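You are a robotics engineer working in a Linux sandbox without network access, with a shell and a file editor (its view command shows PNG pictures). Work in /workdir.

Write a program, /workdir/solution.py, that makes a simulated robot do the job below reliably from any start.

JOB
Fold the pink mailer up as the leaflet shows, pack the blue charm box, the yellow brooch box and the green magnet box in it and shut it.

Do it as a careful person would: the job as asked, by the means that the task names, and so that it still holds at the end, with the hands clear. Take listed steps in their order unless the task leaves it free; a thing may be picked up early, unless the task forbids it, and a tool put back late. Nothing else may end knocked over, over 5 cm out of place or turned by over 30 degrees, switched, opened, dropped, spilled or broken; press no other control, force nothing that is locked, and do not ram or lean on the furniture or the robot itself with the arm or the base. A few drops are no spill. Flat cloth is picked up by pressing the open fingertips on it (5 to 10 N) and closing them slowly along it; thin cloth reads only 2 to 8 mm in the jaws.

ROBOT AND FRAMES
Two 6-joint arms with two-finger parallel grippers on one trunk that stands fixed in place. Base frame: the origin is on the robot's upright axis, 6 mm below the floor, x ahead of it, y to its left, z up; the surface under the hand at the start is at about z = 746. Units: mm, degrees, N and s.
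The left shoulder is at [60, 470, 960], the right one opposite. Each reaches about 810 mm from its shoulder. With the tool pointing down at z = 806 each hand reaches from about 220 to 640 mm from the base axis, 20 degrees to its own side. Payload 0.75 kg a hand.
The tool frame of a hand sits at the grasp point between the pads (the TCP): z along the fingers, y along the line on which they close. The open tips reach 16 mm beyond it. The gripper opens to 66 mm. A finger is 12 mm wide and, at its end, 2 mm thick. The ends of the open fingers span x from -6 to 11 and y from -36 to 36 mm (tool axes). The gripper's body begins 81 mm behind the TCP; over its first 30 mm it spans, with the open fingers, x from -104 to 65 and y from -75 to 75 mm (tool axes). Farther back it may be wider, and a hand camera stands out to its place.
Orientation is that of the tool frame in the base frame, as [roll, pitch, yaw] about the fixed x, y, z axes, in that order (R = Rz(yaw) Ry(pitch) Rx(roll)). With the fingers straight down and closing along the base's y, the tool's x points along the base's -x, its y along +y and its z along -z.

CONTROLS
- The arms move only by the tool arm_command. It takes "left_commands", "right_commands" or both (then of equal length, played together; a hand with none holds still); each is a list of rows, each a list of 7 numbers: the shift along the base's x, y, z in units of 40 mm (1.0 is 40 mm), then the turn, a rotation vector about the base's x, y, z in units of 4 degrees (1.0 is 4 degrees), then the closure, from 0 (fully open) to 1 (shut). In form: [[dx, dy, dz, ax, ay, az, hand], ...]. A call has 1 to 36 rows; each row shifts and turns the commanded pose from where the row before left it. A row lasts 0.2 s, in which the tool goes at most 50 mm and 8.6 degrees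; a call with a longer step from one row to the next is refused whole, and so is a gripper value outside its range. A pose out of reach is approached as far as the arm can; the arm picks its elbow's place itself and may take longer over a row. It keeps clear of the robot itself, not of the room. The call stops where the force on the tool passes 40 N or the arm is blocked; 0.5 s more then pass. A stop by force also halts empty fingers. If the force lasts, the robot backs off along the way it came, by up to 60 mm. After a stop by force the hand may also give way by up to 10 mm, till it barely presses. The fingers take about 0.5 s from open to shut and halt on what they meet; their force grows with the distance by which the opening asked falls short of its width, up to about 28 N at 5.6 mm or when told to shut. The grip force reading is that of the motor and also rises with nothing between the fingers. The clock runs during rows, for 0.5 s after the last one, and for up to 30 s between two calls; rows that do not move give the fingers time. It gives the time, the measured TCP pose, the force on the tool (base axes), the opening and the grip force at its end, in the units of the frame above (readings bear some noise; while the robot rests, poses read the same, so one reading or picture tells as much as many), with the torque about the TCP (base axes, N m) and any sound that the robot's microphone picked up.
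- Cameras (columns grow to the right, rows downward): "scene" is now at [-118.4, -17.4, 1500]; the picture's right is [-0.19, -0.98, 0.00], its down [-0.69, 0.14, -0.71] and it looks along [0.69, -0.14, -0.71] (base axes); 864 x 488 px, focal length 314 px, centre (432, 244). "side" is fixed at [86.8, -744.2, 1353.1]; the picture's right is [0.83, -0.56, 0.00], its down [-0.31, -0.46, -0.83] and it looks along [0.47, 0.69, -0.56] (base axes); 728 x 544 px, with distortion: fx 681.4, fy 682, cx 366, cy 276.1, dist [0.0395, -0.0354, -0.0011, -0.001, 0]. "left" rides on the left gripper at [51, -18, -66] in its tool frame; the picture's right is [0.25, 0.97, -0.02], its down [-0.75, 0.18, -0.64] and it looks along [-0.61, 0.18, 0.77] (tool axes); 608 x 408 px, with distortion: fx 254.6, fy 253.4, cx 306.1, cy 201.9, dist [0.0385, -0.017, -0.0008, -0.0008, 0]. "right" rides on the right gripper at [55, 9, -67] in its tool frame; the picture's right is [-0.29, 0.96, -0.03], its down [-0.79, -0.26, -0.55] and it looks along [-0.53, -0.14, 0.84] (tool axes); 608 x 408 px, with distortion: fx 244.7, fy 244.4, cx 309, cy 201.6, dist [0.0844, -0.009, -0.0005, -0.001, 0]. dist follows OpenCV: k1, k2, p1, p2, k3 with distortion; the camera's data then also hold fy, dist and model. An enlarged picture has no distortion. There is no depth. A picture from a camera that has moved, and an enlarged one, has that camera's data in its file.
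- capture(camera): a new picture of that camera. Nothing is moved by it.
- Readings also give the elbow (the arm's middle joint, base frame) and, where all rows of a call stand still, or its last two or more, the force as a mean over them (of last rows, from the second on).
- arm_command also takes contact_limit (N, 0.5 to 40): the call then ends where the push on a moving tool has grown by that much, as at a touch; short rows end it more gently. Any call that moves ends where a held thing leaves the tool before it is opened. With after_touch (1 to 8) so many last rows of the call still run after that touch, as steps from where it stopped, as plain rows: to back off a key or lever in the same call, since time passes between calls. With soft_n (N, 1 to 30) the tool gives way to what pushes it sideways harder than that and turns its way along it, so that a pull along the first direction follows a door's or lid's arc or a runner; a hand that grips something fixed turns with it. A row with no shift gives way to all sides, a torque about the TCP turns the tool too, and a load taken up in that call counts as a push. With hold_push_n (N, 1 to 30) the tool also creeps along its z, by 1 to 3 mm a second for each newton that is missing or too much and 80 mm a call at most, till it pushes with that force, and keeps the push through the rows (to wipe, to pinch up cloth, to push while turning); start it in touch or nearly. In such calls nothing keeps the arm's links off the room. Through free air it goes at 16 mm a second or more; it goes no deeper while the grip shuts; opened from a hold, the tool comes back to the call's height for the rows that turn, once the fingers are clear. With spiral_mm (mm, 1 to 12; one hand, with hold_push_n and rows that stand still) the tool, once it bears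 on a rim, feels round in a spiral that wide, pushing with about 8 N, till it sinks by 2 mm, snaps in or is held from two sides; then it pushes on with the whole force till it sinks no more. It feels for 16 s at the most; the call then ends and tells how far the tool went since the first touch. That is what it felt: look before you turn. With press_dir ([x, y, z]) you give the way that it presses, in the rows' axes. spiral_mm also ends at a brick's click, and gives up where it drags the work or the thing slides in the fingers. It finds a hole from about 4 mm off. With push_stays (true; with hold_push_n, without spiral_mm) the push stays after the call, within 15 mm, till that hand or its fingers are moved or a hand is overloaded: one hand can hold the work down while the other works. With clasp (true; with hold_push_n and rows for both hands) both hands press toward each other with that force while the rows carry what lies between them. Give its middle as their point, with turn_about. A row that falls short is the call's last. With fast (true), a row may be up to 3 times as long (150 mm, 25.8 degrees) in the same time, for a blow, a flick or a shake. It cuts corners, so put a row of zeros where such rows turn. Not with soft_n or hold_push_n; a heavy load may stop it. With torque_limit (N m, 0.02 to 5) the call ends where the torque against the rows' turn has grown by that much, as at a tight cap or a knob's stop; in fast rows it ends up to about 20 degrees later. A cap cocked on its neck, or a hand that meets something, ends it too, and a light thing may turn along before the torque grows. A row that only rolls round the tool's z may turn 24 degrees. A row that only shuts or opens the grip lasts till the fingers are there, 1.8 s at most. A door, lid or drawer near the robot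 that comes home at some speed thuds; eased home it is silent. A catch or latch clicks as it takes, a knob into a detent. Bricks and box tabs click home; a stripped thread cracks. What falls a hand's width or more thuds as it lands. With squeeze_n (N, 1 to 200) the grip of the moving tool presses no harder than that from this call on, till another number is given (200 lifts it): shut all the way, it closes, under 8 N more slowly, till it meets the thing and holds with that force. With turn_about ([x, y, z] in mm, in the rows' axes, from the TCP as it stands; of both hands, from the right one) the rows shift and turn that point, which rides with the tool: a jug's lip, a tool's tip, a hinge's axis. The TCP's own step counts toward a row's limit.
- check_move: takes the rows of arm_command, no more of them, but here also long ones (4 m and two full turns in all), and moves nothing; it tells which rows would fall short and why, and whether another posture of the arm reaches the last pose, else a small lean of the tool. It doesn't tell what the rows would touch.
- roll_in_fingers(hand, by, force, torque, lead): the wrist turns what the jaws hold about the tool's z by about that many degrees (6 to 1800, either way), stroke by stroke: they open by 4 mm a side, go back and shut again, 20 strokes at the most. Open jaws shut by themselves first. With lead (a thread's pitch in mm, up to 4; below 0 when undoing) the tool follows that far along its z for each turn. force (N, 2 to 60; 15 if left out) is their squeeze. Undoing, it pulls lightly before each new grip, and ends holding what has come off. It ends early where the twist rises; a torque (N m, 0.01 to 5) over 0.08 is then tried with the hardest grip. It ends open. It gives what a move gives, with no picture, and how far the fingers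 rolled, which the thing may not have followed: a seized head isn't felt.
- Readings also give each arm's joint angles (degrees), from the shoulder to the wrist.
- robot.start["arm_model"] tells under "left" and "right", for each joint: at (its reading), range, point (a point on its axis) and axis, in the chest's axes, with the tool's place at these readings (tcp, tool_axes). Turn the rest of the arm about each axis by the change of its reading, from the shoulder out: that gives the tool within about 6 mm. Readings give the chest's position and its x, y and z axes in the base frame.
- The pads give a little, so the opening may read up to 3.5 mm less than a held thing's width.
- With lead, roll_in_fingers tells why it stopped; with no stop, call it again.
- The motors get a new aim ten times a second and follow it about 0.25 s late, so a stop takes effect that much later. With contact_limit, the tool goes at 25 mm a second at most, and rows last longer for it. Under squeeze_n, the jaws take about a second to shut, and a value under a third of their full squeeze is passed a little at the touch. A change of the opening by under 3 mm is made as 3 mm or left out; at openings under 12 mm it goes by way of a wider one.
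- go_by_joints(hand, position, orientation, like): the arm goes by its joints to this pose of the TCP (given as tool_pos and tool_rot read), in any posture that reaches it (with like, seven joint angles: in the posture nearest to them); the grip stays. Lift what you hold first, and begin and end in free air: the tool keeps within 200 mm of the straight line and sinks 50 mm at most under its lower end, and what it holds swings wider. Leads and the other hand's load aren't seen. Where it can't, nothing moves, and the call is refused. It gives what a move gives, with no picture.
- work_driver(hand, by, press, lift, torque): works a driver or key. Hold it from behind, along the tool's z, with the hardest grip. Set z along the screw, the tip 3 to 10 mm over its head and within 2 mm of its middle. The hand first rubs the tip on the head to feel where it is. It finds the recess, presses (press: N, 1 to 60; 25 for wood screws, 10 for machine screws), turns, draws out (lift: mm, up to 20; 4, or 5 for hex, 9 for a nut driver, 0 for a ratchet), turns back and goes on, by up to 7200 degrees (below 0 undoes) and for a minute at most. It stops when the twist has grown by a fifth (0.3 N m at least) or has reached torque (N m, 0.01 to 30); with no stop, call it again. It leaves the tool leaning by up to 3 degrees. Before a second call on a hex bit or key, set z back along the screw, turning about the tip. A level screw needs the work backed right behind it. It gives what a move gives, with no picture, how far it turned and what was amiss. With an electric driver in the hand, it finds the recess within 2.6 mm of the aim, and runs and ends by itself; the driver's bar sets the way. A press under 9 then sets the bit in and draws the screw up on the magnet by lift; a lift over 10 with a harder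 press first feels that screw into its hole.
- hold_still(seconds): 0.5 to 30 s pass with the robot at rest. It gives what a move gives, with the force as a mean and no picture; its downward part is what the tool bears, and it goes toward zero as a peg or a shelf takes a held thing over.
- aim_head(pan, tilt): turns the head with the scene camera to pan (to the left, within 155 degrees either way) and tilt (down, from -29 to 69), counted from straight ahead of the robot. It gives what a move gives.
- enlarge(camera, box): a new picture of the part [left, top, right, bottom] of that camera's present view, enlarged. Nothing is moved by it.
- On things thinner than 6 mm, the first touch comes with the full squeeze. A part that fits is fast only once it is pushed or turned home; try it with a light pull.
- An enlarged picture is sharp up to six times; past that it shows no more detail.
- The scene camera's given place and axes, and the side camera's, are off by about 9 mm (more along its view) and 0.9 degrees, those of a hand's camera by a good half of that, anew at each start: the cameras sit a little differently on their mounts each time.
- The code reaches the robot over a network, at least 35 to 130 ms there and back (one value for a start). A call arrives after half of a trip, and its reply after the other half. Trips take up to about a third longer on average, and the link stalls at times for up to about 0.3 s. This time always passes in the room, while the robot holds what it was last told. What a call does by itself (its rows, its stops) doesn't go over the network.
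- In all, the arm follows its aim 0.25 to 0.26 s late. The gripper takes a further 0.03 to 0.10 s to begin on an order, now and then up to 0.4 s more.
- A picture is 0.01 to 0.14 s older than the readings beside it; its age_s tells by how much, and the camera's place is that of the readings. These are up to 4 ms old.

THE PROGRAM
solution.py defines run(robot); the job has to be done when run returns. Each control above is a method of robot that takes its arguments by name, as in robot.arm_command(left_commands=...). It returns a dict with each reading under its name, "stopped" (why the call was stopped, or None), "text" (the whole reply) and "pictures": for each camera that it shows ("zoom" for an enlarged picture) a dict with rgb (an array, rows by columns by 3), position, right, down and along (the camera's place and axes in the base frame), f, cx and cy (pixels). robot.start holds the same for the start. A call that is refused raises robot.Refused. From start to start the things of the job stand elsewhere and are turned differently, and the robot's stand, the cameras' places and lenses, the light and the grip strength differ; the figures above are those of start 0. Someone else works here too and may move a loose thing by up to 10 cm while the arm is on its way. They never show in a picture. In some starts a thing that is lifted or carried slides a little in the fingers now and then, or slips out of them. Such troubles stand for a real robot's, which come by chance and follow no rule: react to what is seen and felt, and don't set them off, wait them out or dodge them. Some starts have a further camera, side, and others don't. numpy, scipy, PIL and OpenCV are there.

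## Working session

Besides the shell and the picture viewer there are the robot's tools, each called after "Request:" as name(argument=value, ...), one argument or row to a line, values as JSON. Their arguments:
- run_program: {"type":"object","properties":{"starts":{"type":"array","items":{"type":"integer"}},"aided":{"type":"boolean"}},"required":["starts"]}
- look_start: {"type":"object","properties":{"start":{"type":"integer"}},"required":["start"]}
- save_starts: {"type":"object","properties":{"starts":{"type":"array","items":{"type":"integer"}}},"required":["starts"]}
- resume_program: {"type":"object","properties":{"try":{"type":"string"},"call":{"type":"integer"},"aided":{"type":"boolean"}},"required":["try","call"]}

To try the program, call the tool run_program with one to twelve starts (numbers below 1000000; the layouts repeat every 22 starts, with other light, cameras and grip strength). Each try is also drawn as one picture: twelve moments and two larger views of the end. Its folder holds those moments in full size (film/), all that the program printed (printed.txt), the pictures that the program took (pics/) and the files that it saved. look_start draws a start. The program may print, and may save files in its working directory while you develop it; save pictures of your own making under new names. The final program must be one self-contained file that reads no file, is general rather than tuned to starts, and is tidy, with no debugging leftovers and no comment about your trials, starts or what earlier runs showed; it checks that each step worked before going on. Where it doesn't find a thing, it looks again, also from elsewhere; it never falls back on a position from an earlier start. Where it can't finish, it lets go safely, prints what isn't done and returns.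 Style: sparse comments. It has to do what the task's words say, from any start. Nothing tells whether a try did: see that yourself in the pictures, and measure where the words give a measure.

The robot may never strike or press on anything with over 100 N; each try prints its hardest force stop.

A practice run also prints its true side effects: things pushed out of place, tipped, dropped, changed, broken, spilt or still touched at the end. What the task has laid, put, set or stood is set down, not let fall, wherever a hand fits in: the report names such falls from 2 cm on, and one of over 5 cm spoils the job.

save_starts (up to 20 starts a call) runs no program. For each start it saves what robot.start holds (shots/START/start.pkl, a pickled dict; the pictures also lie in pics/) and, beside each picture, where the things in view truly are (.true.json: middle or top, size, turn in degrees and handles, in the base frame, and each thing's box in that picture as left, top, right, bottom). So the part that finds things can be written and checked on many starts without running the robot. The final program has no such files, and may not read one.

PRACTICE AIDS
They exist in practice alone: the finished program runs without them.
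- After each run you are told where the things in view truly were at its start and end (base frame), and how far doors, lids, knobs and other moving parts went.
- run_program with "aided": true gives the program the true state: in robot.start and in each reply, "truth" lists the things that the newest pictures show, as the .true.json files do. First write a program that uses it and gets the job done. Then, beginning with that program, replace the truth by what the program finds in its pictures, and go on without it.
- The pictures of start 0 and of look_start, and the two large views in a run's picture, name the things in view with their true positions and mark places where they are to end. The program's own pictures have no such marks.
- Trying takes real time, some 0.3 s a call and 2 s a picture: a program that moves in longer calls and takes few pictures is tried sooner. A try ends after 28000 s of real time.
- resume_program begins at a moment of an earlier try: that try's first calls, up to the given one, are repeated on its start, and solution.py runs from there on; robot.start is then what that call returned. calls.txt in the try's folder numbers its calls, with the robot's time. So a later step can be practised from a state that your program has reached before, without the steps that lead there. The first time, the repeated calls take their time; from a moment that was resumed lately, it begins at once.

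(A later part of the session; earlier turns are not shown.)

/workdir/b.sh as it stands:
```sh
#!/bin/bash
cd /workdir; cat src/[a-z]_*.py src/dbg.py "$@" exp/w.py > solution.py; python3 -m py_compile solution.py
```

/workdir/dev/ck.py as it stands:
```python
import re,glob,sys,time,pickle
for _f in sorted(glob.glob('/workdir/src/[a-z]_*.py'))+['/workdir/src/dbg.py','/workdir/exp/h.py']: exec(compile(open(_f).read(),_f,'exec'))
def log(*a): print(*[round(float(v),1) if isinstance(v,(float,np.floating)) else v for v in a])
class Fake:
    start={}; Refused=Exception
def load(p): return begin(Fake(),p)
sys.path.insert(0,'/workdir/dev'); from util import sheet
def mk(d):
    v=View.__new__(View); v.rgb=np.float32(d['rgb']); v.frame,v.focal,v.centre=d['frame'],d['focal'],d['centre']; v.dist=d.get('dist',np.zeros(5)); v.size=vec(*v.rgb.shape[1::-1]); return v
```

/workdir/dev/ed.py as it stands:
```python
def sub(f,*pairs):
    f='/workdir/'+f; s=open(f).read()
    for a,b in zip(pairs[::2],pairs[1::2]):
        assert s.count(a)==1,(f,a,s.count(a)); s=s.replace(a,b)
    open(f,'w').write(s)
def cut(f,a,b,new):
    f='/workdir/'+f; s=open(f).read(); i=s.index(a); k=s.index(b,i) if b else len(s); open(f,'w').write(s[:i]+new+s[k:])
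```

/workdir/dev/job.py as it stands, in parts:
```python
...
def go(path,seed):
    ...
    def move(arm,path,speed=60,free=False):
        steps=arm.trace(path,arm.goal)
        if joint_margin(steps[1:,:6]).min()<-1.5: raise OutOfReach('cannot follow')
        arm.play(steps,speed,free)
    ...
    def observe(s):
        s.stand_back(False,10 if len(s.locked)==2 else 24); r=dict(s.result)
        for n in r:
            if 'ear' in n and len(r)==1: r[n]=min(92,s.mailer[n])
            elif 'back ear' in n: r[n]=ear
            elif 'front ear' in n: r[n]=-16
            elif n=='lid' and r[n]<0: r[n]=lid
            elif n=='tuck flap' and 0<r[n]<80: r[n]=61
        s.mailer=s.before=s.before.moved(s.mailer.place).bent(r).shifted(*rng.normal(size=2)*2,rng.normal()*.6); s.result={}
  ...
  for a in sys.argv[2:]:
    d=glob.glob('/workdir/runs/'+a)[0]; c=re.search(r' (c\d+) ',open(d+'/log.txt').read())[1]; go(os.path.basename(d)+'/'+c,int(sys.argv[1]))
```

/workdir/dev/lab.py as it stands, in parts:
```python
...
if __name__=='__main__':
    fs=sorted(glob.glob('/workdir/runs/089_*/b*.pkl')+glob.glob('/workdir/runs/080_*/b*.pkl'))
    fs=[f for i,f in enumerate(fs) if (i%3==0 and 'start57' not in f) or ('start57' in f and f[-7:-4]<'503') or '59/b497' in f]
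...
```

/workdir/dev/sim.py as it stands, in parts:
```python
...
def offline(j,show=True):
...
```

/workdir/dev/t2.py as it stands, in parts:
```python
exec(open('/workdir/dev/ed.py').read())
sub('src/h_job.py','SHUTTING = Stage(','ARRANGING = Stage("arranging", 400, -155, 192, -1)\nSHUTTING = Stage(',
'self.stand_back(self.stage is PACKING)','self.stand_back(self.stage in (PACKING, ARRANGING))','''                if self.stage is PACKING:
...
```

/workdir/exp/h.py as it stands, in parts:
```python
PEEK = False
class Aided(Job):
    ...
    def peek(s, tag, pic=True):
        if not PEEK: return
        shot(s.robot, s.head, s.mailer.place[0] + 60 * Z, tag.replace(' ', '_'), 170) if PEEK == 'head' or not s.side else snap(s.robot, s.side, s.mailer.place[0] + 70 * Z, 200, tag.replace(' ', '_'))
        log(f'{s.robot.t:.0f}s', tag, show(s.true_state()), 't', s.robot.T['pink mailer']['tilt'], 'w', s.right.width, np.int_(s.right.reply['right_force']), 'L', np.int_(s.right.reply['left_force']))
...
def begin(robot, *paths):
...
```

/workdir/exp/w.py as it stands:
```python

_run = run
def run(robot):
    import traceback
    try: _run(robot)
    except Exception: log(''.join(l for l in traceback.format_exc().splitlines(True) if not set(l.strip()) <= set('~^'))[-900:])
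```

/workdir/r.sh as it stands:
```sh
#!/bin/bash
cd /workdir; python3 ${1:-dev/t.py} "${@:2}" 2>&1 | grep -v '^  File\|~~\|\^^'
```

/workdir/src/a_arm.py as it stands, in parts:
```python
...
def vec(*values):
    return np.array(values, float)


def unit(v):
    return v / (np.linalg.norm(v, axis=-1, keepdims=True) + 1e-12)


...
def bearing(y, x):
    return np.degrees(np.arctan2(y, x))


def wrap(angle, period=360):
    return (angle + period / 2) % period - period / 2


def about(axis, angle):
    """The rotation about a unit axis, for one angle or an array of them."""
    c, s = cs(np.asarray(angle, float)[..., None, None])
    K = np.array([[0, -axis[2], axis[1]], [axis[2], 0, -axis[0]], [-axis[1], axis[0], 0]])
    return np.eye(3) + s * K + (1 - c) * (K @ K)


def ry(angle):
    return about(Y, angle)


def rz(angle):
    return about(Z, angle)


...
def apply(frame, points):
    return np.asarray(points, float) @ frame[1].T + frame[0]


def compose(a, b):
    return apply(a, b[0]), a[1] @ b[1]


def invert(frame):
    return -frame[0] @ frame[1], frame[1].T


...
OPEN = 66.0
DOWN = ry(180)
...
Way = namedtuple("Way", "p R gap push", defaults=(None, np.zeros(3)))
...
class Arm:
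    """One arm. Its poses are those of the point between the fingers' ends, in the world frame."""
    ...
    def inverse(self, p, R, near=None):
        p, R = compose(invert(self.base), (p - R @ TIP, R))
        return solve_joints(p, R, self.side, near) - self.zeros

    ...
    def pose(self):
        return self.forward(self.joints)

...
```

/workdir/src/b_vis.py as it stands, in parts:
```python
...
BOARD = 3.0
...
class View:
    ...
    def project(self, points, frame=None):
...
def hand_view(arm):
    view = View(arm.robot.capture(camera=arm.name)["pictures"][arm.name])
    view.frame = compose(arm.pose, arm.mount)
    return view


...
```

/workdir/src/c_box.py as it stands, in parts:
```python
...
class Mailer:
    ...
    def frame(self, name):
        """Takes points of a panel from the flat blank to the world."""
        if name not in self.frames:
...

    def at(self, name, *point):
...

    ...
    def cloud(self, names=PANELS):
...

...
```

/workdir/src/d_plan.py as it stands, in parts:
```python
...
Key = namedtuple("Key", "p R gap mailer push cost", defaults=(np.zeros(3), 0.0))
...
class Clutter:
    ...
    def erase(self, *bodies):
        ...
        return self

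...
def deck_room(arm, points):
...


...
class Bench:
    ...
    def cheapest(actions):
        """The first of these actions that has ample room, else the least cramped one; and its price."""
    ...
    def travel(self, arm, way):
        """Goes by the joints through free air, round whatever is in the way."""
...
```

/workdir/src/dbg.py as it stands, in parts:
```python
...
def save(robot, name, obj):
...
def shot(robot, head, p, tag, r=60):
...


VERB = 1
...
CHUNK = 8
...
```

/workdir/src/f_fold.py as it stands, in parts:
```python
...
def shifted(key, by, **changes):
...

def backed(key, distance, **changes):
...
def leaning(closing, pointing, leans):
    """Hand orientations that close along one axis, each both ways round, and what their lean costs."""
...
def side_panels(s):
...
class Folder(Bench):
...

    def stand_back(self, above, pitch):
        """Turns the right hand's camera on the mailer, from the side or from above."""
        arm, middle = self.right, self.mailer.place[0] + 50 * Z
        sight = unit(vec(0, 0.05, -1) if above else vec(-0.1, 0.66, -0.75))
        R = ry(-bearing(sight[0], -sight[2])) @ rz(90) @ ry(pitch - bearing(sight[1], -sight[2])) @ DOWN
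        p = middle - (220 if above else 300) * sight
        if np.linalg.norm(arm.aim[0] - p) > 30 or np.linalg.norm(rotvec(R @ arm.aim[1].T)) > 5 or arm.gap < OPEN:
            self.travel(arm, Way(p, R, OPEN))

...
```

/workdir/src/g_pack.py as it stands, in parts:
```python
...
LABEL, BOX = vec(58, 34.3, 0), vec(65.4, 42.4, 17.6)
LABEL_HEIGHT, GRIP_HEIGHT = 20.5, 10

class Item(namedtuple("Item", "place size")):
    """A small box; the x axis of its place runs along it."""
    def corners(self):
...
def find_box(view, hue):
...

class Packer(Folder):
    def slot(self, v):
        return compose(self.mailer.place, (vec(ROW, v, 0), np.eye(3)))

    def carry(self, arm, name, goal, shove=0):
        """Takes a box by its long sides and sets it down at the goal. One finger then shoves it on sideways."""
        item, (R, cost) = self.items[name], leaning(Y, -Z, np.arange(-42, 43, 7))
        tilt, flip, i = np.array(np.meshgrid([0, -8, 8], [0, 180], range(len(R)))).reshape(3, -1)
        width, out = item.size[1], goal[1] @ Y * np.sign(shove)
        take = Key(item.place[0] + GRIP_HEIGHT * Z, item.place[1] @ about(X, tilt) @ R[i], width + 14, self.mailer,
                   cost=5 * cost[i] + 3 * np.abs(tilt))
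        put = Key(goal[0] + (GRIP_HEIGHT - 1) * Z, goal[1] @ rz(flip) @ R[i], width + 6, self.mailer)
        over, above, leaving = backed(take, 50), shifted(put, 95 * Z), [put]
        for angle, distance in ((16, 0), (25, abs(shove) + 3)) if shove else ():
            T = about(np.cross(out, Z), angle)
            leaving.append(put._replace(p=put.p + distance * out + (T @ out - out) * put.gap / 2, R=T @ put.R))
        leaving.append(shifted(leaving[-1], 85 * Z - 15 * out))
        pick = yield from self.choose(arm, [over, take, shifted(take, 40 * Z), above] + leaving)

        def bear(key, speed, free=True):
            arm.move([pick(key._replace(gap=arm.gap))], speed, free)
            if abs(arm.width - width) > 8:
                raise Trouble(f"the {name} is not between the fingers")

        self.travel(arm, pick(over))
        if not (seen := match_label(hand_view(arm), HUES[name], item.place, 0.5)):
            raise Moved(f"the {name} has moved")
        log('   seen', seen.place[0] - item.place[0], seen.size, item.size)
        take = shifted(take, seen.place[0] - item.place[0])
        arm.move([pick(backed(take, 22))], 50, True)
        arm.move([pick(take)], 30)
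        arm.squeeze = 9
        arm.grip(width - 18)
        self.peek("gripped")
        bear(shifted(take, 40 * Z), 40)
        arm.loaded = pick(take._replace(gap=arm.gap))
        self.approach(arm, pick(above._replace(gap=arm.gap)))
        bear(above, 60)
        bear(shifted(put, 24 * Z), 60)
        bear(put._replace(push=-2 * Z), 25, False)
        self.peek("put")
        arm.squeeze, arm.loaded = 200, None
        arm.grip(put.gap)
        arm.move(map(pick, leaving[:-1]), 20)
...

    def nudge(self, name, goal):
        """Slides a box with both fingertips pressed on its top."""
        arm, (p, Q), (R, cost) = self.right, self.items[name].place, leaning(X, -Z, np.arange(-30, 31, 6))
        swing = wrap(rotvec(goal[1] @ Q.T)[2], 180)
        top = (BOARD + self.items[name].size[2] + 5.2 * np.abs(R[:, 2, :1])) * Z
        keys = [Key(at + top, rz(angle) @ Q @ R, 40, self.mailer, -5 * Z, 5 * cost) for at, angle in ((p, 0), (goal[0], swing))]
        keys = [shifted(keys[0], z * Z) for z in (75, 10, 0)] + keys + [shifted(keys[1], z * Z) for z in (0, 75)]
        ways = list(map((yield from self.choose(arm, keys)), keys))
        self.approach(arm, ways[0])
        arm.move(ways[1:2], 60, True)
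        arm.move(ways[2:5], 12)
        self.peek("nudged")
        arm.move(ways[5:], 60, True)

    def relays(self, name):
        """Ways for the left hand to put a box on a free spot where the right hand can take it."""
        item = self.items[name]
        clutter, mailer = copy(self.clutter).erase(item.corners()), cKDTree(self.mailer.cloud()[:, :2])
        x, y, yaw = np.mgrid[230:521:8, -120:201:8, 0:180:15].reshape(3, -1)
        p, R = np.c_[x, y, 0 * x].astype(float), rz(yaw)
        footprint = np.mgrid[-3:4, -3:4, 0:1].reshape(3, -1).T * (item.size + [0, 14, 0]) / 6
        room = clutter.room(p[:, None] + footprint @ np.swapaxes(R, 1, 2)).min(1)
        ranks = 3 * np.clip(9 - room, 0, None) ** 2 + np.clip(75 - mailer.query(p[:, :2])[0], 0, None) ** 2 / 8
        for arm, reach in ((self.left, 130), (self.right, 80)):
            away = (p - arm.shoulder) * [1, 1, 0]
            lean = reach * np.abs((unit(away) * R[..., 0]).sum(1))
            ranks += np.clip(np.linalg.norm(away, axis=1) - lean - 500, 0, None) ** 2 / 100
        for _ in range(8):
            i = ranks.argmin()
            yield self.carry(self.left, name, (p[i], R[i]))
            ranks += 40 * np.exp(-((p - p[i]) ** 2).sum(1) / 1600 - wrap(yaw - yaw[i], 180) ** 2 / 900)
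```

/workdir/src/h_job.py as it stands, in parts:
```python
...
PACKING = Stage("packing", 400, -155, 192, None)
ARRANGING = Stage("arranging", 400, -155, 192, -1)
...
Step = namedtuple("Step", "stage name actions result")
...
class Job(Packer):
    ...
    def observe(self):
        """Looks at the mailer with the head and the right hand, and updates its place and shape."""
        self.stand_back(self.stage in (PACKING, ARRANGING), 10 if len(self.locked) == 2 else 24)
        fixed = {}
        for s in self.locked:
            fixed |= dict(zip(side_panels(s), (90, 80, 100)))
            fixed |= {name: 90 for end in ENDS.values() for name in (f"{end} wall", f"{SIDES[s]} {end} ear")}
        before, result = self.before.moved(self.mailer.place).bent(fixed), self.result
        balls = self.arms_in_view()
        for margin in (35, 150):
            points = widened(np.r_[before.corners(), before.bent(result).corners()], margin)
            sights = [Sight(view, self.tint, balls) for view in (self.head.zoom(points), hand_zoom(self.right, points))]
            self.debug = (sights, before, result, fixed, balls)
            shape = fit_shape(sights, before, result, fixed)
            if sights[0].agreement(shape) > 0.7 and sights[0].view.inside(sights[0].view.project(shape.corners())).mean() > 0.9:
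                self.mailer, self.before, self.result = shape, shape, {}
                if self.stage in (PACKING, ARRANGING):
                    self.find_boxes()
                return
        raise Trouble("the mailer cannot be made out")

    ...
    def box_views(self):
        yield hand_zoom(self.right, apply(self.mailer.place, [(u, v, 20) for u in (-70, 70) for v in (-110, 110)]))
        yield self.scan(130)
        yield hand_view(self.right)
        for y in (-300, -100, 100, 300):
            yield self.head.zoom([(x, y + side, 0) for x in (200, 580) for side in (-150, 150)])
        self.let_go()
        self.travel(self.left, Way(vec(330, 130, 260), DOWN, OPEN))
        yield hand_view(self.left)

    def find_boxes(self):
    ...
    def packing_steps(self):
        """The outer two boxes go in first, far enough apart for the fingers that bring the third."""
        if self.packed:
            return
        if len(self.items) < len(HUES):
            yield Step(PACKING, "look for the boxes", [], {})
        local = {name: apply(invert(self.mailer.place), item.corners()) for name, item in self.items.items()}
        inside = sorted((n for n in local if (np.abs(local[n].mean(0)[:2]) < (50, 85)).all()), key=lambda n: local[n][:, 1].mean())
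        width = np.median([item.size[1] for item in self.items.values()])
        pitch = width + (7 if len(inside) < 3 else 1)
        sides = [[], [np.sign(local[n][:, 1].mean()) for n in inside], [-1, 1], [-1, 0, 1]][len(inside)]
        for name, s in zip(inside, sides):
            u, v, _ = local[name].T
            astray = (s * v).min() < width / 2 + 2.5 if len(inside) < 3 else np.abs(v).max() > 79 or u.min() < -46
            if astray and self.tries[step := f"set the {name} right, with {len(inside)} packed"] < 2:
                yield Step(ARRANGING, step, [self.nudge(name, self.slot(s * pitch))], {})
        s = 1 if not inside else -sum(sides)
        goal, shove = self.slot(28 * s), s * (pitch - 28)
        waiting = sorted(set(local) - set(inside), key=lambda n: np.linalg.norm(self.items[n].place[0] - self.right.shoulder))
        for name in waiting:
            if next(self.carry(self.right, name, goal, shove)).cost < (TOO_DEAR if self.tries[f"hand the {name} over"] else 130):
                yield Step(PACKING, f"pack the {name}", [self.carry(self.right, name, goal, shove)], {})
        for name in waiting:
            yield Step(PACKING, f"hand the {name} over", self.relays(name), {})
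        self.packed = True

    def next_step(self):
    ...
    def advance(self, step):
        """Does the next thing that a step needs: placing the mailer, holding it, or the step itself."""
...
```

```bash
cd /workdir && python3 - <<'P'
import sys; sys.path.insert(0,'dev')
from ed import *
sub('src/g_pack.py','LABEL_HEIGHT, GRIP_HEIGHT = 20.5, 10','LABEL_HEIGHT = 21\nGRIP_DEPTH = 8.5  # deeper fingers could catch the rim of the tray')
cut('src/g_pack.py','''        width, out = item.size[1], goal''','''        over, above, leaving =''','''        (_, width, height), out = item.size, goal[1] @ Y * np.sign(shove)
        corner, depth = 5.2 * np.abs(R[i, 2, :1]) * Z, (GRIP_DEPTH + np.abs(tilt)[:, None] / 3) * Z
        top = Key(item.place[0] + (BOARD + height) * Z + corner, item.place[1] @ about(X, tilt) @ R[i], 0, self.mailer,
                  cost=5 * cost[i] + 3 * np.abs(tilt))
        take = shifted(top, -depth, gap=width + 12)
        put = Key(goal[0] + (height + 2) * Z + corner - depth, goal[1] @ rz(flip) @ R[i], width + 6, self.mailer)
''')
sub('src/g_pack.py','shifted(take, 40 * Z), above] + leaving)','shifted(take, 40 * Z), above] + leaving, leaps=(2,))',
'''        take = shifted(take, seen.place[0] - item.place[0])
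        arm.move([pick(backed(take, 22))], 50, True)
        arm.move([pick(take)], 30)
''','''        error = seen.place[0] - item.place[0]
        error += feel(arm, pick(shifted(top, error))) * Z
        log('   felt', error[2])
        take = shifted(take, error)
        arm.move([pick(shifted(take, 17 * Z, gap=gap)) for gap in (0, take.gap)], 30, True)
        arm.move([pick(take)], 30)
''','''        self.peek("gripped")
''','''        self.peek("gripped")
        log('   width', arm.width, width, arm.pose[0] - pick(take).p)
''','''class Packer(Folder):
''','''def feel(arm, way):
    """How far the surface under the fingertips lies above this pose."""
    arm.move([way._replace(p=way.p + 14 * Z)], 50, True)
    felt = 0
    for _ in range(3):
        arm.move([way._replace(p=way.p + felt * Z, push=-4 * Z)], 20)
        felt, before = arm.pose[0][2] - way.p[2], felt
        if felt > before - 1:
            break
    return felt


class Packer(Folder):
''','''    def relays(self, name):
        """Ways for the left hand to put a box on a free spot where the right hand can take it."""
        item = self.items[name]
        clutter, mailer = copy(self.clutter).erase(item.corners()), cKDTree(self.mailer.cloud()[:, :2])
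''','''    def relay(self, name, spot, *onward):
        """The left hand puts a box on a spot from which the right hand is to carry it onward."""
        twin, item = copy(self), self.items[name]
        twin.items, twin.clutter = {name: item._replace(place=spot)}, copy(self.clutter).erase(item.corners())
        price = next(action := self.carry(self.left, name, spot))
        yield price._replace(cost=max(price.cost, next(twin.carry(self.right, name, *onward)).cost - 50))
        next(action, None)

    def free_spots(self, name):
        """Places on the table that both hands reach."""
        item = self.items[name]
        clutter, mailer = copy(self.clutter).erase(item.corners()), cKDTree(self.mailer.cloud()[:, :2])
''','            yield self.carry(self.left, name, (p[i], R[i]))\n','            yield p[i], R[i]\n')
sub('src/h_job.py','''            yield Step(PACKING, f"hand the {name} over", self.relays(name), {})''','''            relays = (self.relay(name, spot, goal, shove) for spot in self.free_spots(name))
            yield Step(PACKING, f"hand the {name} over", relays, {})''',
'''        self.stand_back(self.stage in (PACKING, ARRANGING), 10''','''        packing = self.stage in (PACKING, ARRANGING) or bool(self.items) and not self.packed
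        self.stand_back(packing, 10''','''                if self.stage in (PACKING, ARRANGING):
''','''                if packing:
''')
P
cat > dev/t.py <<'P'
from ck import *
import ck,sim,json
J=[]
for d in sorted(glob.glob('/workdir/runs/090_*')+glob.glob('/workdir/runs/089_*')):
    L=open(d+'/log.txt').read()
    if 'look for the boxes' in L:
        c=re.findall(r'  (c\d+) ',L[:L.index('look for the boxes')])[-1]; J.append(load(os.path.basename(d)+'/'+c))
for sy,pitch,dist in ((.05,10,220),(.2,13,220),(.2,10,220),(.15,10,220),(.15,5,220),(.2,5,220),(.1,3,220),(.05,0,220)):
    o=[]
    for j in J:
        a=j.right; sight=unit(vec(0,sy,-1)); R=rz(90)@ry(pitch-bearing(sight[1],-sight[2]))@DOWN; p=j.mailer.place[0]+50*Z-dist*sight
        a.wide.frame=compose((p,R),a.mount); P=apply(j.mailer.place,[(u,v,21) for u in(-45,45) for v in (-80,80)]); px=a.wide.project(P)
        f=a.wide.project(p[None])[0]
        o.append([px[:,1].min(),f[1]-px[:,1].max(),apply(invert(j.mailer.place),a.wide.frame[0])[1]])
    print(sy,pitch,dist,np.min(o,0),np.max(o,0))
P
./r.sh
```

```text
0.05 10 220 [-37.4   -3.44  21.67] [61.92 16.81 47.75]
0.2 13 220 [-26.12  -6.73  53.26] [69.55 13.79 87.52]
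0.2 10 220 [-44.36   2.72  56.69] [57.06 23.65 91.85]
0.15 10 220 [-42.29   0.62  45.3 ] [58.5  21.33 77.52]
0.15 5 220 [-75.82  16.69  50.96] [36.   37.89 84.63]
0.2 5 220 [-78.01  18.93  62.2 ] [34.49 40.31 98.73]
0.1 3 220 [-87.93  21.07  41.65] [28.03 42.2  72.93]
0.05 0 220 [-108.35   28.33   33.29] [14.69 49.92 62.55]
```

```bash
cd /workdir && sed -i 's/^for sy,pitch,dist in .*/for sy,pitch,dist in ((.15,15,250),(.15,17,250),(.2,17,250),(.2,19,250),(.2,17,235),(.2,20,220)):/; s/a.wide.frame\[0\])\[1\]\])/a.wide.frame[0])[1],joint_margin(a.inverse(p,R))])/' dev/t.py && ./r.sh
```

```text
0.15 15 250 [-5.97 -9.37 42.87 13.01] [83.87 11.34 74.42 27.37]
0.15 17 250 [  4.94 -15.7   40.45  10.92] [91.58  4.65 71.34 25.63]
0.2 17 250 [  3.3  -13.91  53.15  17.79] [90.39  6.68 87.34 29.34]
0.2 19 250 [ 13.77 -20.21  50.74  15.99] [97.87 -0.02 84.28 27.68]
0.2 17 235 [ -0.05 -16.4   50.85  20.7 ] [87.91  3.8  84.45 31.94]
0.2 20 220 [ 11.8  -28.21  44.92  20.71] [96.24 -9.09 76.95 31.95]
```

```bash
cd /workdir && python3 - <<'P'
import sys; sys.path.insert(0,'dev')
from ed import *
sub('src/f_fold.py','def stand_back(self, above, pitch):','def stand_back(self, above):',
'''        sight = unit(vec(0, 0.05, -1) if above else vec(-0.1, 0.66, -0.75))
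''','''        sight = unit(vec(0, 0.2, -1) if above else vec(-0.1, 0.66, -0.75))
        pitch = 10 if len(self.locked) == 2 and not above else 24
''')
sub('src/h_job.py','self.stand_back(packing, 10 if len(self.locked) == 2 else 24)','self.stand_back(packing)',
'''        self.travel(self.left, Way(vec(330, 130, 260), DOWN, OPEN))
        yield hand_view(self.left)
''','''        for y in (280, 110):  # the robot's deck hides a strip of the table from the head
            self.travel(self.left, Way(vec(270, y, 230), rz(-90) @ DOWN, OPEN))
            yield hand_view(self.left)
''')
sub('dev/job.py','s.stand_back(False,10 if len(s.locked)==2 else 24)','s.stand_back(False)')
P
grep -n -B2 -A6 -m1 'look for the boxes' runs/090_start68/log.txt | cut -c1-120; ls shots | tr '\n' ' '; python3 - <<'P'
import json,glob
for d in sorted(glob.glob('/workdir/shots/*'),key=lambda d:int(d.split('/')[-1])):
    T={}
    for f in glob.glob(d+'/**/*.true.json',recursive=True):
        x=json.load(open(f)); x=x if isinstance(x,list) else x.get('things',x)
        for t in x: T[t['name']]=t
    print(d.split('/')[-1],[ (int(T[n]['centre'][0]),int(T[n]['centre'][1]),int(T[n]['yaw'])) for n in ('blue charm box','yellow brooch box','green magnet box') if n in T],end='; ')
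P
```

```text
125-> fold the tuck flap
126-  c549 1422s/2349 (376,-124) y-177 lid=-44 tuck=62 Lw=88 Rw=89 ag 0.85 0.81
127:> look for the boxes
128-  c553 1431s/2360 (373,-117) y-178 lid=-45 tuck=61 Lw=88 Rw=89 ag 0.85 0.83
129-> look for the boxes
130-TROUBLE the green magnet box cannot be found
131-  c568 1459s/2405 (373,-117) y-178 lid=-45 tuck=63 Lw=88 Rw=89 ag 0.85 0.82
132-> look for the boxes
133-> look for the boxes
0 1 10 11 12 13 14 15 16 17 18 19 2 20 21 22 23 24 25 26 27 28 29 3 30 31 32 33 34 35 36 37 38 39 4 40 41 5 6 7 8 9 0 [(514, 93, -51), (340, 71, -22), (420, 90, 131)]; 1 [(357, 235, 132), (285, 113, 52), (322, 180, 125)]; 2 [(302, 51, 89), (371, 60, 106), (230, 27, -87)]; 3 [(519, 41, -116), (358, 82, -101), (436, 68, 82)]; 4 [(356, 130, -27), (432, 106, 86), (269, 134, 88)]; 5 [(308, 103, -125), (350, 237, 151), (330, 182, -22)]; 6 [(426, 77, 74), (506, 64, 4), (361, 48, 92)]; 7 [(404, 68, 159), (400, 159, 41), (397, 242, 118)]; 8 [(364, 36, 144), (371, 110, -3), (364, 187, -46)]; 9 [(423, 126, -150), (387, 268, -67), (423, 197, 13)]; 10 [(521, -2, 43), (446, 15, -136), (348, 4, -22)]; 11 [(378, 71, 121), (367, 228, -158), (357, 153, -171)]; 12 [(329, -16, -96), (483, -66, 97), (413, -34, 94)]; 13 [(414, 86, 133), (371, 16, 30), (333, -46, -44)]; 14 [(304, 39, 95), (471, -40, -19), (392, 29, 7)]; 15 [(454, 153, -159), (463, 219, -158), (421, 80, 20)]; 16 [(423, -22, -24), (522, -44, -104), (360, 38, 50)]; 17 [(324, 245, -154), (317, 311, 34), (346, 181, -169)]; 18 [(340, 68, -77), (398, 66, 100), (471, 61, 107)]; 19 [(296, -60, -65), (458, -19, 121), (372, -26, -80)]; 20 [(413, 171, 142), (276, 110, 105), (336, 129, 107)]; 21 [(357, 211, 145), (387, 67, -127), (377, 139, -168)]; 22 [(514, 93, -51), (340, 71, -22), (420, 90, 131)]; 23 [(357, 235, 132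), (285, 113, 52), (322, 180, 125)]; 24 [(302, 51, 89), (371, 60, 106), (230, 27, -87)]; 25 [(519, 41, -116), (358, 82, -101), (436, 68, 82)]; 26 [(356, 130, -27), (432, 106, 86), (269, 134, 88)]; 27 [(308, 103, -125), (350, 237, 151), (330, 182, -22)]; 28 [(426, 77, 74), (506, 64, 4), (361, 48, 92)]; 29 [(404, 68, 159), (400, 159, 41), (397, 242, 118)]; 30 [(364, 36, 144), (371, 110, -3), (364, 187, -46)]; 31 [(423, 126, -150), (387, 268, -67), (423, 197, 13)]; 32 [(521, -2, 43), (446, 15, -136), (348, 4, -22)]; 33 [(378, 71, 121), (367, 228, -158), (357, 153, -171)]; 34 [(329, -16, -96), (483, -66, 97), (413, -34, 94)]; 35 [(414, 86, 133), (371, 16, 30), (333, -46, -44)]; 36 [(304, 39, 95), (471, -40, -19), (392, 29, 7)]; 37 [(454, 153, -159), (463, 219, -158), (421, 80, 20)]; 38 [(423, -22, -24), (522, -44, -104), (360, 38, 50)]; 39 [(324, 245, -154), (317, 311, 34), (346, 181, -169)]; 40 [(340, 68, -77), (398, 66, 100), (471, 61, 107)]; 41 [(296, -60, -65), (458, -19, 121), (372, -26, -80)]; 
```

```bash
cd /workdir && cat > dev/t.py <<'P'
from ck import *
import ck,sim,json
j=load('090_start68/c553'); sim.offline(j,False)
print(j.right.base[0],j.left.base[0])
j.items={'green magnet box':Item((vec(230,27,0),rz(-87)),BOX)}
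class Stop(Exception): pass
def tr(*a): raise Stop
j.travel=tr
def tryit(tag,a):
    p=next(a); print(tag,round(min(p.cost,9999)))
    if p.cost<1e4:
        try: next(a)
        except Stop: pass
n='green magnet box'
tryit('right',j.carry(j.right,n,j.slot(0)))
for s in list(j.free_spots(n))[:2]: tryit(('relay',s[0]),j.relay(n,s,j.slot(0),0))
tryit('nudge',j.nudge(n,(vec(270,27,0),rz(-87))))
P
./r.sh
```

```text
[  14.82    6.21 -733.21] [  16.11    9.18 -734.67]
right 352
   plan r 7@-87:352[0/6 fing(189,27,111)] 7@-87 7@-87 7@-178 7@-178 7@-178
('relay', array([230.,  32.,   0.])) 482
   plan l 7@-87:482[0/6 cam(248,-40,152)] 7@-87 7@-87 7@-90 7@-90 7@-90
('relay', array([230.,  32.,   0.])) 482
   plan l 7@-87:482[0/6 cam(248,-40,152)] 7@-87 7@-87 7@180 7@180 7@180
nudge 354
   plan r 6@3 6@3 6@3 6@3:354[3/7 rail(240,-33,123)] 6@3:95 6@3 6@3
   travel short [ 0 13 13] 81 82
Traceback (most recent call last):
StopIteration
```

```bash
cd /workdir && python3 - <<'P'
import sys; sys.path.insert(0,'dev')
from ed import *
sub('dev/t.py',"j.items={'green magnet box':Item((vec(230,27,0),rz(-87)),BOX)}","""v=mk(pickle.load(open(sorted(glob.glob('/workdir/runs/090_start68/b*.pkl'))[1],'rb')))
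b=find_box(v,206); print(b.place[0],b.size,j.right.wary); off=b.place[0]-vec(302,51,0); Image.fromarray(np.uint8(v.rgb)).save('/tmp/a.png')
j.left.goal=j.left.inverse(vec(330,480,250),DOWN)
j.items={'green magnet box':Item((vec(230,27,0)+off,rz(-87)),b.size)}""","j.travel=tr","j.travel=j.approach=tr")
P
./r.sh
```

```text
[  14.82    6.21 -733.21] [  16.11    9.18 -734.67]
[313.25  56.45   0.  ] [67.16 43.54 18.07] 0
right 352
   plan r 16@-58:352[0/6 cam(250,-51,141)] 16@-58:27 16@-58:27 14@-178:27 14@-178:27 14@-178:27
('relay', array([230.,  40.,   0.])) 376
   plan l 21@93:376[0/6 fing(194,77,113)] 21@93 21@93 21@-0 21@-0 21@-0
('relay', array([230.,  32.,   0.])) 376
   plan l 21@93:376[0/6 fing(194,77,113)] 21@93 21@93 21@90 21@90 21@90
nudge 514
   plan r 12@3 12@3 12@3 12@3:514[3/7 rail(269,-26,121)] 12@3 12@3 12@3
```

View /tmp/a.png

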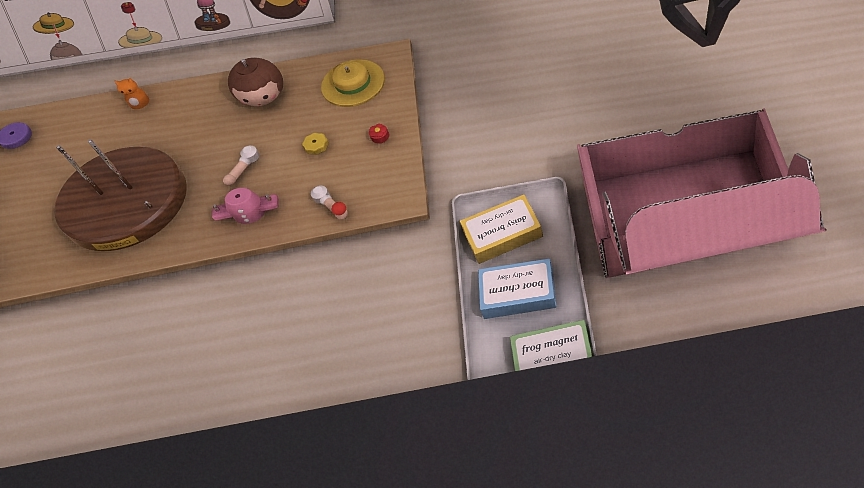

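```bash
cd /workdir && python3 - <<'P'
import sys; sys.path.insert(0,'dev')
from ed import *
cut('src/g_pack.py','    def nudge(','        swing = wrap(','''    def nudge(self, arm, name, goal):
        """Slides a box with both fingertips pressed on its top."""
        (p, Q), (R, cost), yaws = self.items[name].place, leaning(X, -Z, np.arange(-30, 31, 6)), np.arange(-40, 41, 20)
        R, cost = np.concatenate(rz(yaws)[:, None] @ R), np.concatenate(np.abs(yaws)[:, None] + 5 * cost)
''')
sub('src/g_pack.py','-5 * Z, 5 * cost) for','-5 * Z, cost) for')
sub('src/h_job.py','self.nudge(name, self.slot(s * pitch))','self.nudge(self.right, name, self.slot(s * pitch))',
'''            relays = (self.relay(name, spot, goal, shove) for spot in self.free_spots(name))
''','''            p, Q = self.items[name].place
            if (room := deck_room(self.right, p)) < 64 and self.tries[step := f"draw the {name} away from the robot"] < 2:
                yield Step(PACKING, step, [self.nudge(arm, name, (p + (80 - room) * X, Q)) for arm in (self.right, self.left)], {})
            relays = (self.relay(name, spot, goal, shove) for spot in self.free_spots(name))
''','''        for name in waiting:
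            p, Q''','''        for name in sorted(waiting, key=lambda n: deck_room(self.right, self.items[n].place[0]) < 64):
            p, Q''')
sub('dev/t.py',"tryit('nudge',j.nudge(n,(vec(270,27,0),rz(-87))))","""for a in (j.right,j.left): tryit('nudge',j.nudge(a,n,(vec(277,32,0),rz(-87))))
for x in (255,261,268,277):
  j.items={n:Item((vec(x,32,0),rz(-87)),b.size)}; tryit(('right',x),j.carry(j.right,n,j.slot(0))); print(j.cheapest(j.relay(n,s,j.slot(0),0) for s in j.free_spots(n))[1].cost)""")
P
./r.sh
```

```text
[  14.82    6.21 -733.21] [  16.11    9.18 -734.67]
[313.25  56.45   0.  ] [67.16 43.54 18.07] 0
right 352
   plan r 16@-58:352[0/6 cam(250,-51,141)] 16@-58:27 16@-58:27 14@-178:27 14@-178:27 14@-178:27
('relay', array([230.,  40.,   0.])) 376
   plan l 21@93:376[0/6 fing(194,77,113)] 21@93 21@93 21@-0 21@-0 21@-0
('relay', array([230.,  32.,   0.])) 376
   plan l 21@93:376[0/6 fing(194,77,113)] 21@93 21@93 21@90 21@90 21@90
nudge 61
   plan r 18@23:25 18@23:39 18@23:39 18@23:39 18@23:61[4/7 rail(326,-12,121)] 18@23:61 18@23:40
nudge 26
   plan l 18@23:25 18@23:26 18@23:26 18@23:26 18@23:25 18@23:25 18@23:25
('right', 255) 137
   plan r 11@44:25 11@44:137[1/6 rail(209,46,119)] 11@44 7@2 7@2 7@2
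246.4455672943953
('right', 261) 46
   plan r 11@44:26 11@44:46[1/6 rail(215,46,119)] 11@44 7@2 7@2 7@2
141.8580097770157
('right', 268) 148
   plan r 7@93 7@93:148[1/6 rail(207,45,114)] 7@93 7@2 7@2 7@2
58.78910902444698
('right', 277) 9
   plan r 7@93 7@93 7@93 7@2 7@2 7@2
64.71859907469148
```

```bash
cd /workdir && python3 - <<'P'
import sys; sys.path.insert(0,'dev')
from ed import *
sub('src/g_pack.py','np.mgrid[230:521:8,','np.mgrid[280:521:8,')
sub('src/h_job.py','''            if (room := deck_room(self.right, p)) < 64 and self.tries[step := f"draw the {name} away from the robot"] < 2:
''','''            room, step = deck_room(self.right, p), f"draw the {name} away from the robot"
            if room < 64 and self.tries[step] + self.setbacks[step] < 2:
''')
P
grep -n -B8 -A22 -m1 'roll the right' runs/090_start70/log.txt | cut -c1-150; cat exp/e1.py; grep -c 'left the tool' runs/090_*/log.txt runs/089*/log.txt | tr '\n' ' '; grep -h -A3 '> roll' runs/090_*/log.txt runs/089*/log.txt | grep -v '^--' | grep -v '> fold\|place\|> prise' | cut -c1-100 | grep -B1 -A2 '!'
```

```text
57-  c242 602s/1045 (343,-200) y-14 lid=-48 tuck=5 Lfe=-15 Lbe=-35 Lt=2 Li=-3 Lw=2 Rfe=-13 Rbe=11 Ro=2 Ri=14 Rw=5
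58-> fold the right back ear
59-   plan r 10@-103 10@-103:225[2/26 fing(396,-340,91)] 10@-119 10@-169 10@146 10@100 11@135 12@163
60-  c254 642s/1116 (343,-199) y-14 lid=-50 tuck=-3 Lfe=-15 Lbe=-35 Lt=2 Li=-3 Lw=2 Rfe=-13 Rbe=93 Ro=2 Ri=16
61-> fold the right front ear
62-  c267 688s/1193 (343,-199) y-13 lid=-50 tuck=-3 Lfe=-15 Lbe=-35 Lt=2 Li=-3 Lw=2 Rbe=93 Ro=2 Ri=16
63-> raise the right outer wall
64-  c279 724s/1256 (343,-200) y-13 B=87 lid=-50 tuck=-3 Lfe=-15 Lbe=-35 Lt=2 Li=-3 Lw=2 Rbe=93 Ro=49 Rt=9 Ri=10
65:> roll the right inner wall in
66-   ! 285 ['stopped in row 8 (right hand): the held thing left the tool; the commanded pose is now the measured one']
67-   stop [-3.8, 3.1, 2.8] [-1.0, 0.7, -0.3]
68-  c294 764s/1330 (343,-200) y-13 B=85 lid=-51 tuck=-3 Lfe=-15 Lbe=-35 Lt=2 Li=-3 Lw=2 Rbe=93 Ro=54 Rt=11 Ri=90
69-> roll the right inner wall in
70-TROUBLE the mailer cannot be made out
71-TROUBLE the mailer cannot be made out
72-TROUBLE the mailer cannot be made out
73-TROUBLE the mailer cannot be made out
def run(robot):
    global CHUNK, VERB, PEEK; VERB = 1; CHUNK = 99
    j = begin(robot, '080_start53/c66'); R = j.robot
    old = Arm.move; on = []
    def move(arm, path, speed=60, free=False):
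        path = list(path)
        if speed != 5 and not on: return old(arm, path, speed, free)
        on.append(1)
        def tell():
            im = R.enlarge(camera='right', box=[180, 130, 440, 304])['pictures']['zoom']['rgb']; Image.fromarray(im).save(f's{R.n:03d}_r.jpg')
            p, Q = arm.pose; t = sorted([p + s * Q[:, 1] * (arm.width + 1) / 2 for s in (1, -1)], key=lambda a: a[0]); T = R.T
            log(apply(invert(j.mailer.place), t)[:, ::2].ravel(), arm.gap, arm.width, arm.reply['right_finger_force'], np.int_(arm.reply['right_force']), [T.get(n, {}).get('now') for n in ('front wall', 'right front ear', 'right outer wall')], T['pink mailer']['centre'])
        for w in path: old(arm, [w], speed); tell()
    Arm.move = move
    j.do(*j.next_step().actions)
runs/090_start66/log.txt:1 runs/090_start68/log.txt:0 runs/090_start69/log.txt:1 runs/090_start70/log.txt:1 runs/090_start71/log.txt:2 runs/090_start72/log.txt:0 runs/090_start78/log.txt:0 runs/090_start79/log.txt:0 runs/090_start81/log.txt:2 runs/090_start83/log.txt:2 runs/090_start86/log.txt:3 runs/090_start87/log.txt:3 runs/089_start55/log.txt:0 runs/089_start56/log.txt:0 runs/089_start57/log.txt:0 runs/089_start58/log.txt:1 runs/089_start59/log.txt:2 runs/089_start60/log.txt:1 runs/089_start61/log.txt:1 runs/089_start62/log.txt:3 runs/089_start63/log.txt:0 runs/089_start64/log.txt:0 runs/089_start65/log.txt:0 runs/089_start67/log.txt:0 > roll the right inner wall in
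   ! 223 ['heard: click, click']
  c227 588s/986 (394,-207) y4 lid=-51 tuck=3 Lfe=-14 Lbe=-31 Lw=3
> roll the left inner wall in
   ! 324 ['stopped in row 8 (right hand): the held thing left the tool; the commanded pose is now th
   stop [-0.4, 1.3, 0.9] [1.7, 0.7, -0.3]
   ! 325 ['heard: click, click']
> roll the left inner wall in
  c346 889s/1543 (405,-159) y-167 lid=-49 tuck=-3 Lbe=93 Lt=74 Li=16 Lw=2
--
> roll the right inner wall in
   ! 380 ['heard: click, click']
  c384 994s/1581 (410,-256) y-5 lid=-50 Lfe=-16 Lbe=-41 Lo=2 Lt=-3 Lw=2 Rw=4
> roll the left inner wall in
   ! 483 ['heard: click, click']
  c487 1262s/2063 (447,-144) y-167 lid=-42 tuck=-16 Lw=-8 Rw=-5 ag 0.73 0.91
> roll the right inner wall in
   ! 237 ['heard: click, click']
  c241 648s/1046 (410,-224) y-11 lid=-52 tuck=2 Lfe=-12 Lbe=-32 Lw=3 Rw=2
> roll the left inner wall in
   ! 341 ['heard: click, click']
  c345 923s/1527 (406,-157) y-167 lid=-52 tuck=6 Lw=4 Rw=5 ag 0.82 0.95
> roll the right inner wall in
   ! 285 ['stopped in row 8 (right hand): the held thing left the tool; the commanded pose is now th
   stop [-3.8, 3.1, 2.8] [-1.0, 0.7, -0.3]
  c294 764s/1330 (343,-200) y-13 B=85 lid=-51 tuck=-3 Lfe=-15 Lbe=-35 Lt=2 Li=-3 Lw=2 Rbe=93 Ro=54 R
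--
> roll the right inner wall in
   ! 313 ['heard: click, click']
  c317 826s/1354 (407,-240) y-5 lid=-50 Lfe=-17 Lbe=-42 Lt=-2 Lw=3 Rw=6
> roll the left inner wall in
   ! 414 ['stopped in row 8 (right hand): the held thing left the tool; the commanded pose is now th
   stop [-0.2, -1.0, 2.2] [1.3, 1.9, 0.2]
   ! 417 ['heard: click, click']
> roll the right inner wall in
   ! 272 ['heard: click, click']
  c276 723s/1196 (404,-253) y-7 lid=-50 Lfe=-22 Lbe=-35 Lt=-2 Li=2 Lw=3 Rw=3
> roll the left inner wall in
   ! 375 ['heard: click, click']
  c379 995s/1681 (407,-158) y-167 lid=-49 tuck=4 Lw=4 Rw=7
> roll the right inner wall in
   ! 304 ['heard: click, click']
  c308 797s/1277 (365,-345) y6 lid=-49 tuck=-2 Lfe=-14 Lbe=-43 Lo=2 Lw=3 Rw=3
> roll the left inner wall in
   ! 408 ['heard: click, click']
  c412 1072s/1787 (404,-232) y-168 lid=-49 Lw=4 Rw=5
> roll the right inner wall in
   ! 310 ['heard: click, click']
  c314 818s/1355 (418,-269) y-11 lid=-49 tuck=-2 Lfe=-13 Lbe=-42 Lo=2 Lt=-3 Li=2 Lw=3 Rw=5
> roll the left inner wall in
   ! 413 ['heard: click, click']
  c417 1086s/1831 (416,-203) y-161 lid=-49 tuck=3 Lw=3 Rw=6
> roll the right inner wall in
   ! 305 ['stopped in row 8 (right hand): the held thing left the tool; the commanded pose is now th
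   stop [-3.6, 4.6, 5.0] [-3.6, -1.7, 0.7]
   ! 308 ['heard: click, click']
> roll the left inner wall in
   ! 409 ['stopped in row 8 (right hand): the held thing left the tool; the commanded pose is now th
   stop [-3.7, 2.9, 4.0] [-1.4, -1.2, 6.2]
   ! 412 ['heard: click, click']
> roll the right inner wall in
   ! 319 ['stopped in row 8 (right hand): the held thing left the tool; the commanded pose is now th
   stop [4.8, -3.4, -0.8] [-3.3, -1.9, 0.1]
   ! 322 ['heard: click, click']
> roll the left inner wall in
   ! 423 ['stopped in row 8 (right hand): the held thing left the tool; the commanded pose is now th
   stop [-2.1, 2.3, 3.5] [2.0, 1.7, 0.2]
   ! 426 ['heard: click, click']
> roll the right inner wall in
   ! 267 ['stopped in row 8 (right hand): the held thing left the tool; the commanded pose is now th
   stop [0.7, 0.2, 1.9] [1.2, 1.3, 0.0]
   ! 268 ['stopped in row 2 (right hand): the held thing left the tool; the commanded pose is now th
> roll the left inner wall in
   ! 373 ['stopped in row 8 (right hand): the held thing left the tool; the commanded pose is now th
   stop [1.4, -2.3, -0.4] [4.1, 1.8, 1.6]
   ! 376 ['heard: click, click']
> roll the right inner wall in
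   ! 316 ['heard: click, click']
  c320 858s/1368 (419,-240) y1 lid=-50 Lfe=-15 Lbe=-43 Lw=4 Rw=6
> roll the left inner wall in
   ! 417 ['stopped in row 8 (right hand): the held thing left the tool; the commanded pose is now th
   stop [-2.9, 3.8, 4.5] [2.6, 1.7, -0.2]
   ! 420 ['heard: click, click']
> roll the right inner wall in
   ! 256 ['heard: click, click']
  c260 663s/1078 (387,-236) y-13 lid=-52 Lfe=-15 Lbe=-36 Lo=2 Lt=-2 Lw=2 Rw=2
> roll the left inner wall in
   ! 360 ['heard: click, click']
  c364 932s/1547 (405,-159) y-167 lid=-51 tuck=6 Lw=4 Rw=7 [Rt is 94] [Ri is 85] [Rw is 3]
> roll the right inner wall in
   ! 302 ['heard: click, click']
  c306 795s/1284 (350,-330) y12 lid=-51 tuck=-2 Lfe=-15 Lbe=-41 Lw=2
> roll the left inner wall in
   ! 406 ['heard: click, click']
  c410 1067s/1780 (403,-216) y-168 lid=-51 Lw=3 Rw=3 [Rt is 94] [Ri is 85]
> roll the right inner wall in
   ! 297 ['heard: click, click']
  c301 788s/1263 (398,-256) y-18 lid=-51 tuck=-2 Lfe=-14 Lbe=-40 Lw=3 ERR [-4.1  0.9] [Lbe is -45]
> roll the left inner wall in
   ! 401 ['heard: click, click']
  c405 1061s/1742 (403,-203) y-168 lid=-51 Lw=3 Rw=5 ag 0.84 0.94 ERR [-5.4  1.2] [Rt is 94] [Ri is 
> roll the right inner wall in
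   ! 268 ['heard: click, click']
  c272 743s/1198 (358,-294) y-12 lid=-49 Lfe=-14 Lbe=-33 Lw=3 Rw=6
> roll the left inner wall in
   ! 372 ['heard: click, click']
  c376 1018s/1695 (405,-190) y-167 lid=-48 tuck=5 Lw=4 Rw=13 ag 0.83 0.94 [Rt is 95] [Ri is 84] [Rw 
> roll the right inner wall in
   ! 288 ['heard: click, click']
  c292 750s/1177 (367,-205) y-8 lid=-50 tuck=-2 Lfe=-13 Lbe=-29 ERR [ 0.3 -2.5]
> roll the left inner wall in
   ! 392 ['heard: click, click']
  c396 1019s/1654 (408,-159) y-167 lid=-49 Lw=2 Rw=6 [Rt is 95] [Ri is 84]
> roll the right inner wall in
   ! 337 ['heard: click, click']
  c341 874s/1419 (399,-315) y-5 lid=-51 Lfe=-18 Lbe=-41 Lw=3
> roll the left inner wall in
   ! 441 ['heard: click, click']
  c445 1148s/1918 (406,-188) y-167 lid=-52 tuck=2 Lw=4 Rw=3 ag 0.84 0.95 [Rt is 95] [Ri is 85]
> roll the right inner wall in
   ! 237 ['heard: click, click']
  c241 647s/1149 (383,-231) y4 lid=-52 tuck=4 Lfe=-16 Lbe=-32 Lt=4 Lw=4 Rw=2 [Lfe is -12] [Lbe is -3
> roll the left inner wall in
   ! 340 ['heard: click, click']
  c344 924s/1642 (405,-157) y-167 lid=-51 Lw=4 Rw=5 [Rt is 95] [Ri is 85]
> roll the right inner wall in
   ! 329 ['stopped in row 8 (right hand): the held thing left the tool; the commanded pose is now th
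   stop [-1.8, 2.5, 4.9] [-4.4, -2.1, 3.5]
   ! 332 ['heard: click, click']
> roll the left inner wall in
   ! 433 ['stopped in row 8 (right hand): the held thing left the tool; the commanded pose is now th
   stop [-3.1, 1.8, 3.1] [-0.6, -0.6, 0.9]
   ! 435 ['heard: click, click']
> roll the right inner wall in
   ! 297 ['heard: click, click']
  c301 765s/1243 (361,-355) y-0 lid=-51 tuck=-3 Lfe=-14 Lbe=-42 Lt=3 Lw=3 [Lt is -0]
> roll the left inner wall in
   ! 400 ['heard: click, click']
  c404 1034s/1718 (405,-219) y-167 lid=-48 tuck=4 Lw=4 Rw=7 ag 0.81 0.94 [Rt is 94] [Ri is 85] [Rw i
> roll the right inner wall in
   ! 371 ['heard: click, click']
  c375 951s/1535 (391,-235) y-12 lid=-53 tuck=-2 Lfe=-24 Lbe=-37 Lo=2 Rw=2
> roll the left inner wall in
   ! 474 ['heard: click, click']
  c478 1217s/2016 (397,-113) y-156 lid=-52 tuck=3 Lw=3 Rw=4 [Rt is 95] [Ri is 84]
```

```bash
cd /workdir && cat > exp/e1.py <<'P'
def watch(j, names):
    old = Arm.note; R = j.robot
    def note(arm, reply):
        old(arm, reply)
        if arm is j.right and 'arm_model' not in reply:
            p, Q = arm.pose; t = apply(invert(j.mailer.place), [p + s * Q[:, 1] * (arm.width + 1) / 2 for s in (1, -1)]); t = t[np.argsort(np.abs(t[:, 1]))]
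            log(R.n, t[:, 1:].ravel(), arm.width, np.int_(reply['right_force']), [round(R.T.get(n, {}).get('now', 0)) for n in names], R.T['pink mailer']['centre'], R.T['pink mailer']['tilt'])
            shot(R, j.head, j.mailer.at('bottom', 0, -80, 50), 'h', 90)
    Arm.note = note
def run(robot):
    global CHUNK, VERB, PEEK; VERB = 1; CHUNK = 99
    j = begin(robot, '090_start70/c279'); R = j.robot
    watch(j, side_panels(-1) + ['front wall', 'back wall', 'right front ear', 'right back ear'])
    j.advance(j.next_step())
P
./b.sh exp/h.py exp/e1.py
```

```text
(no output)
```

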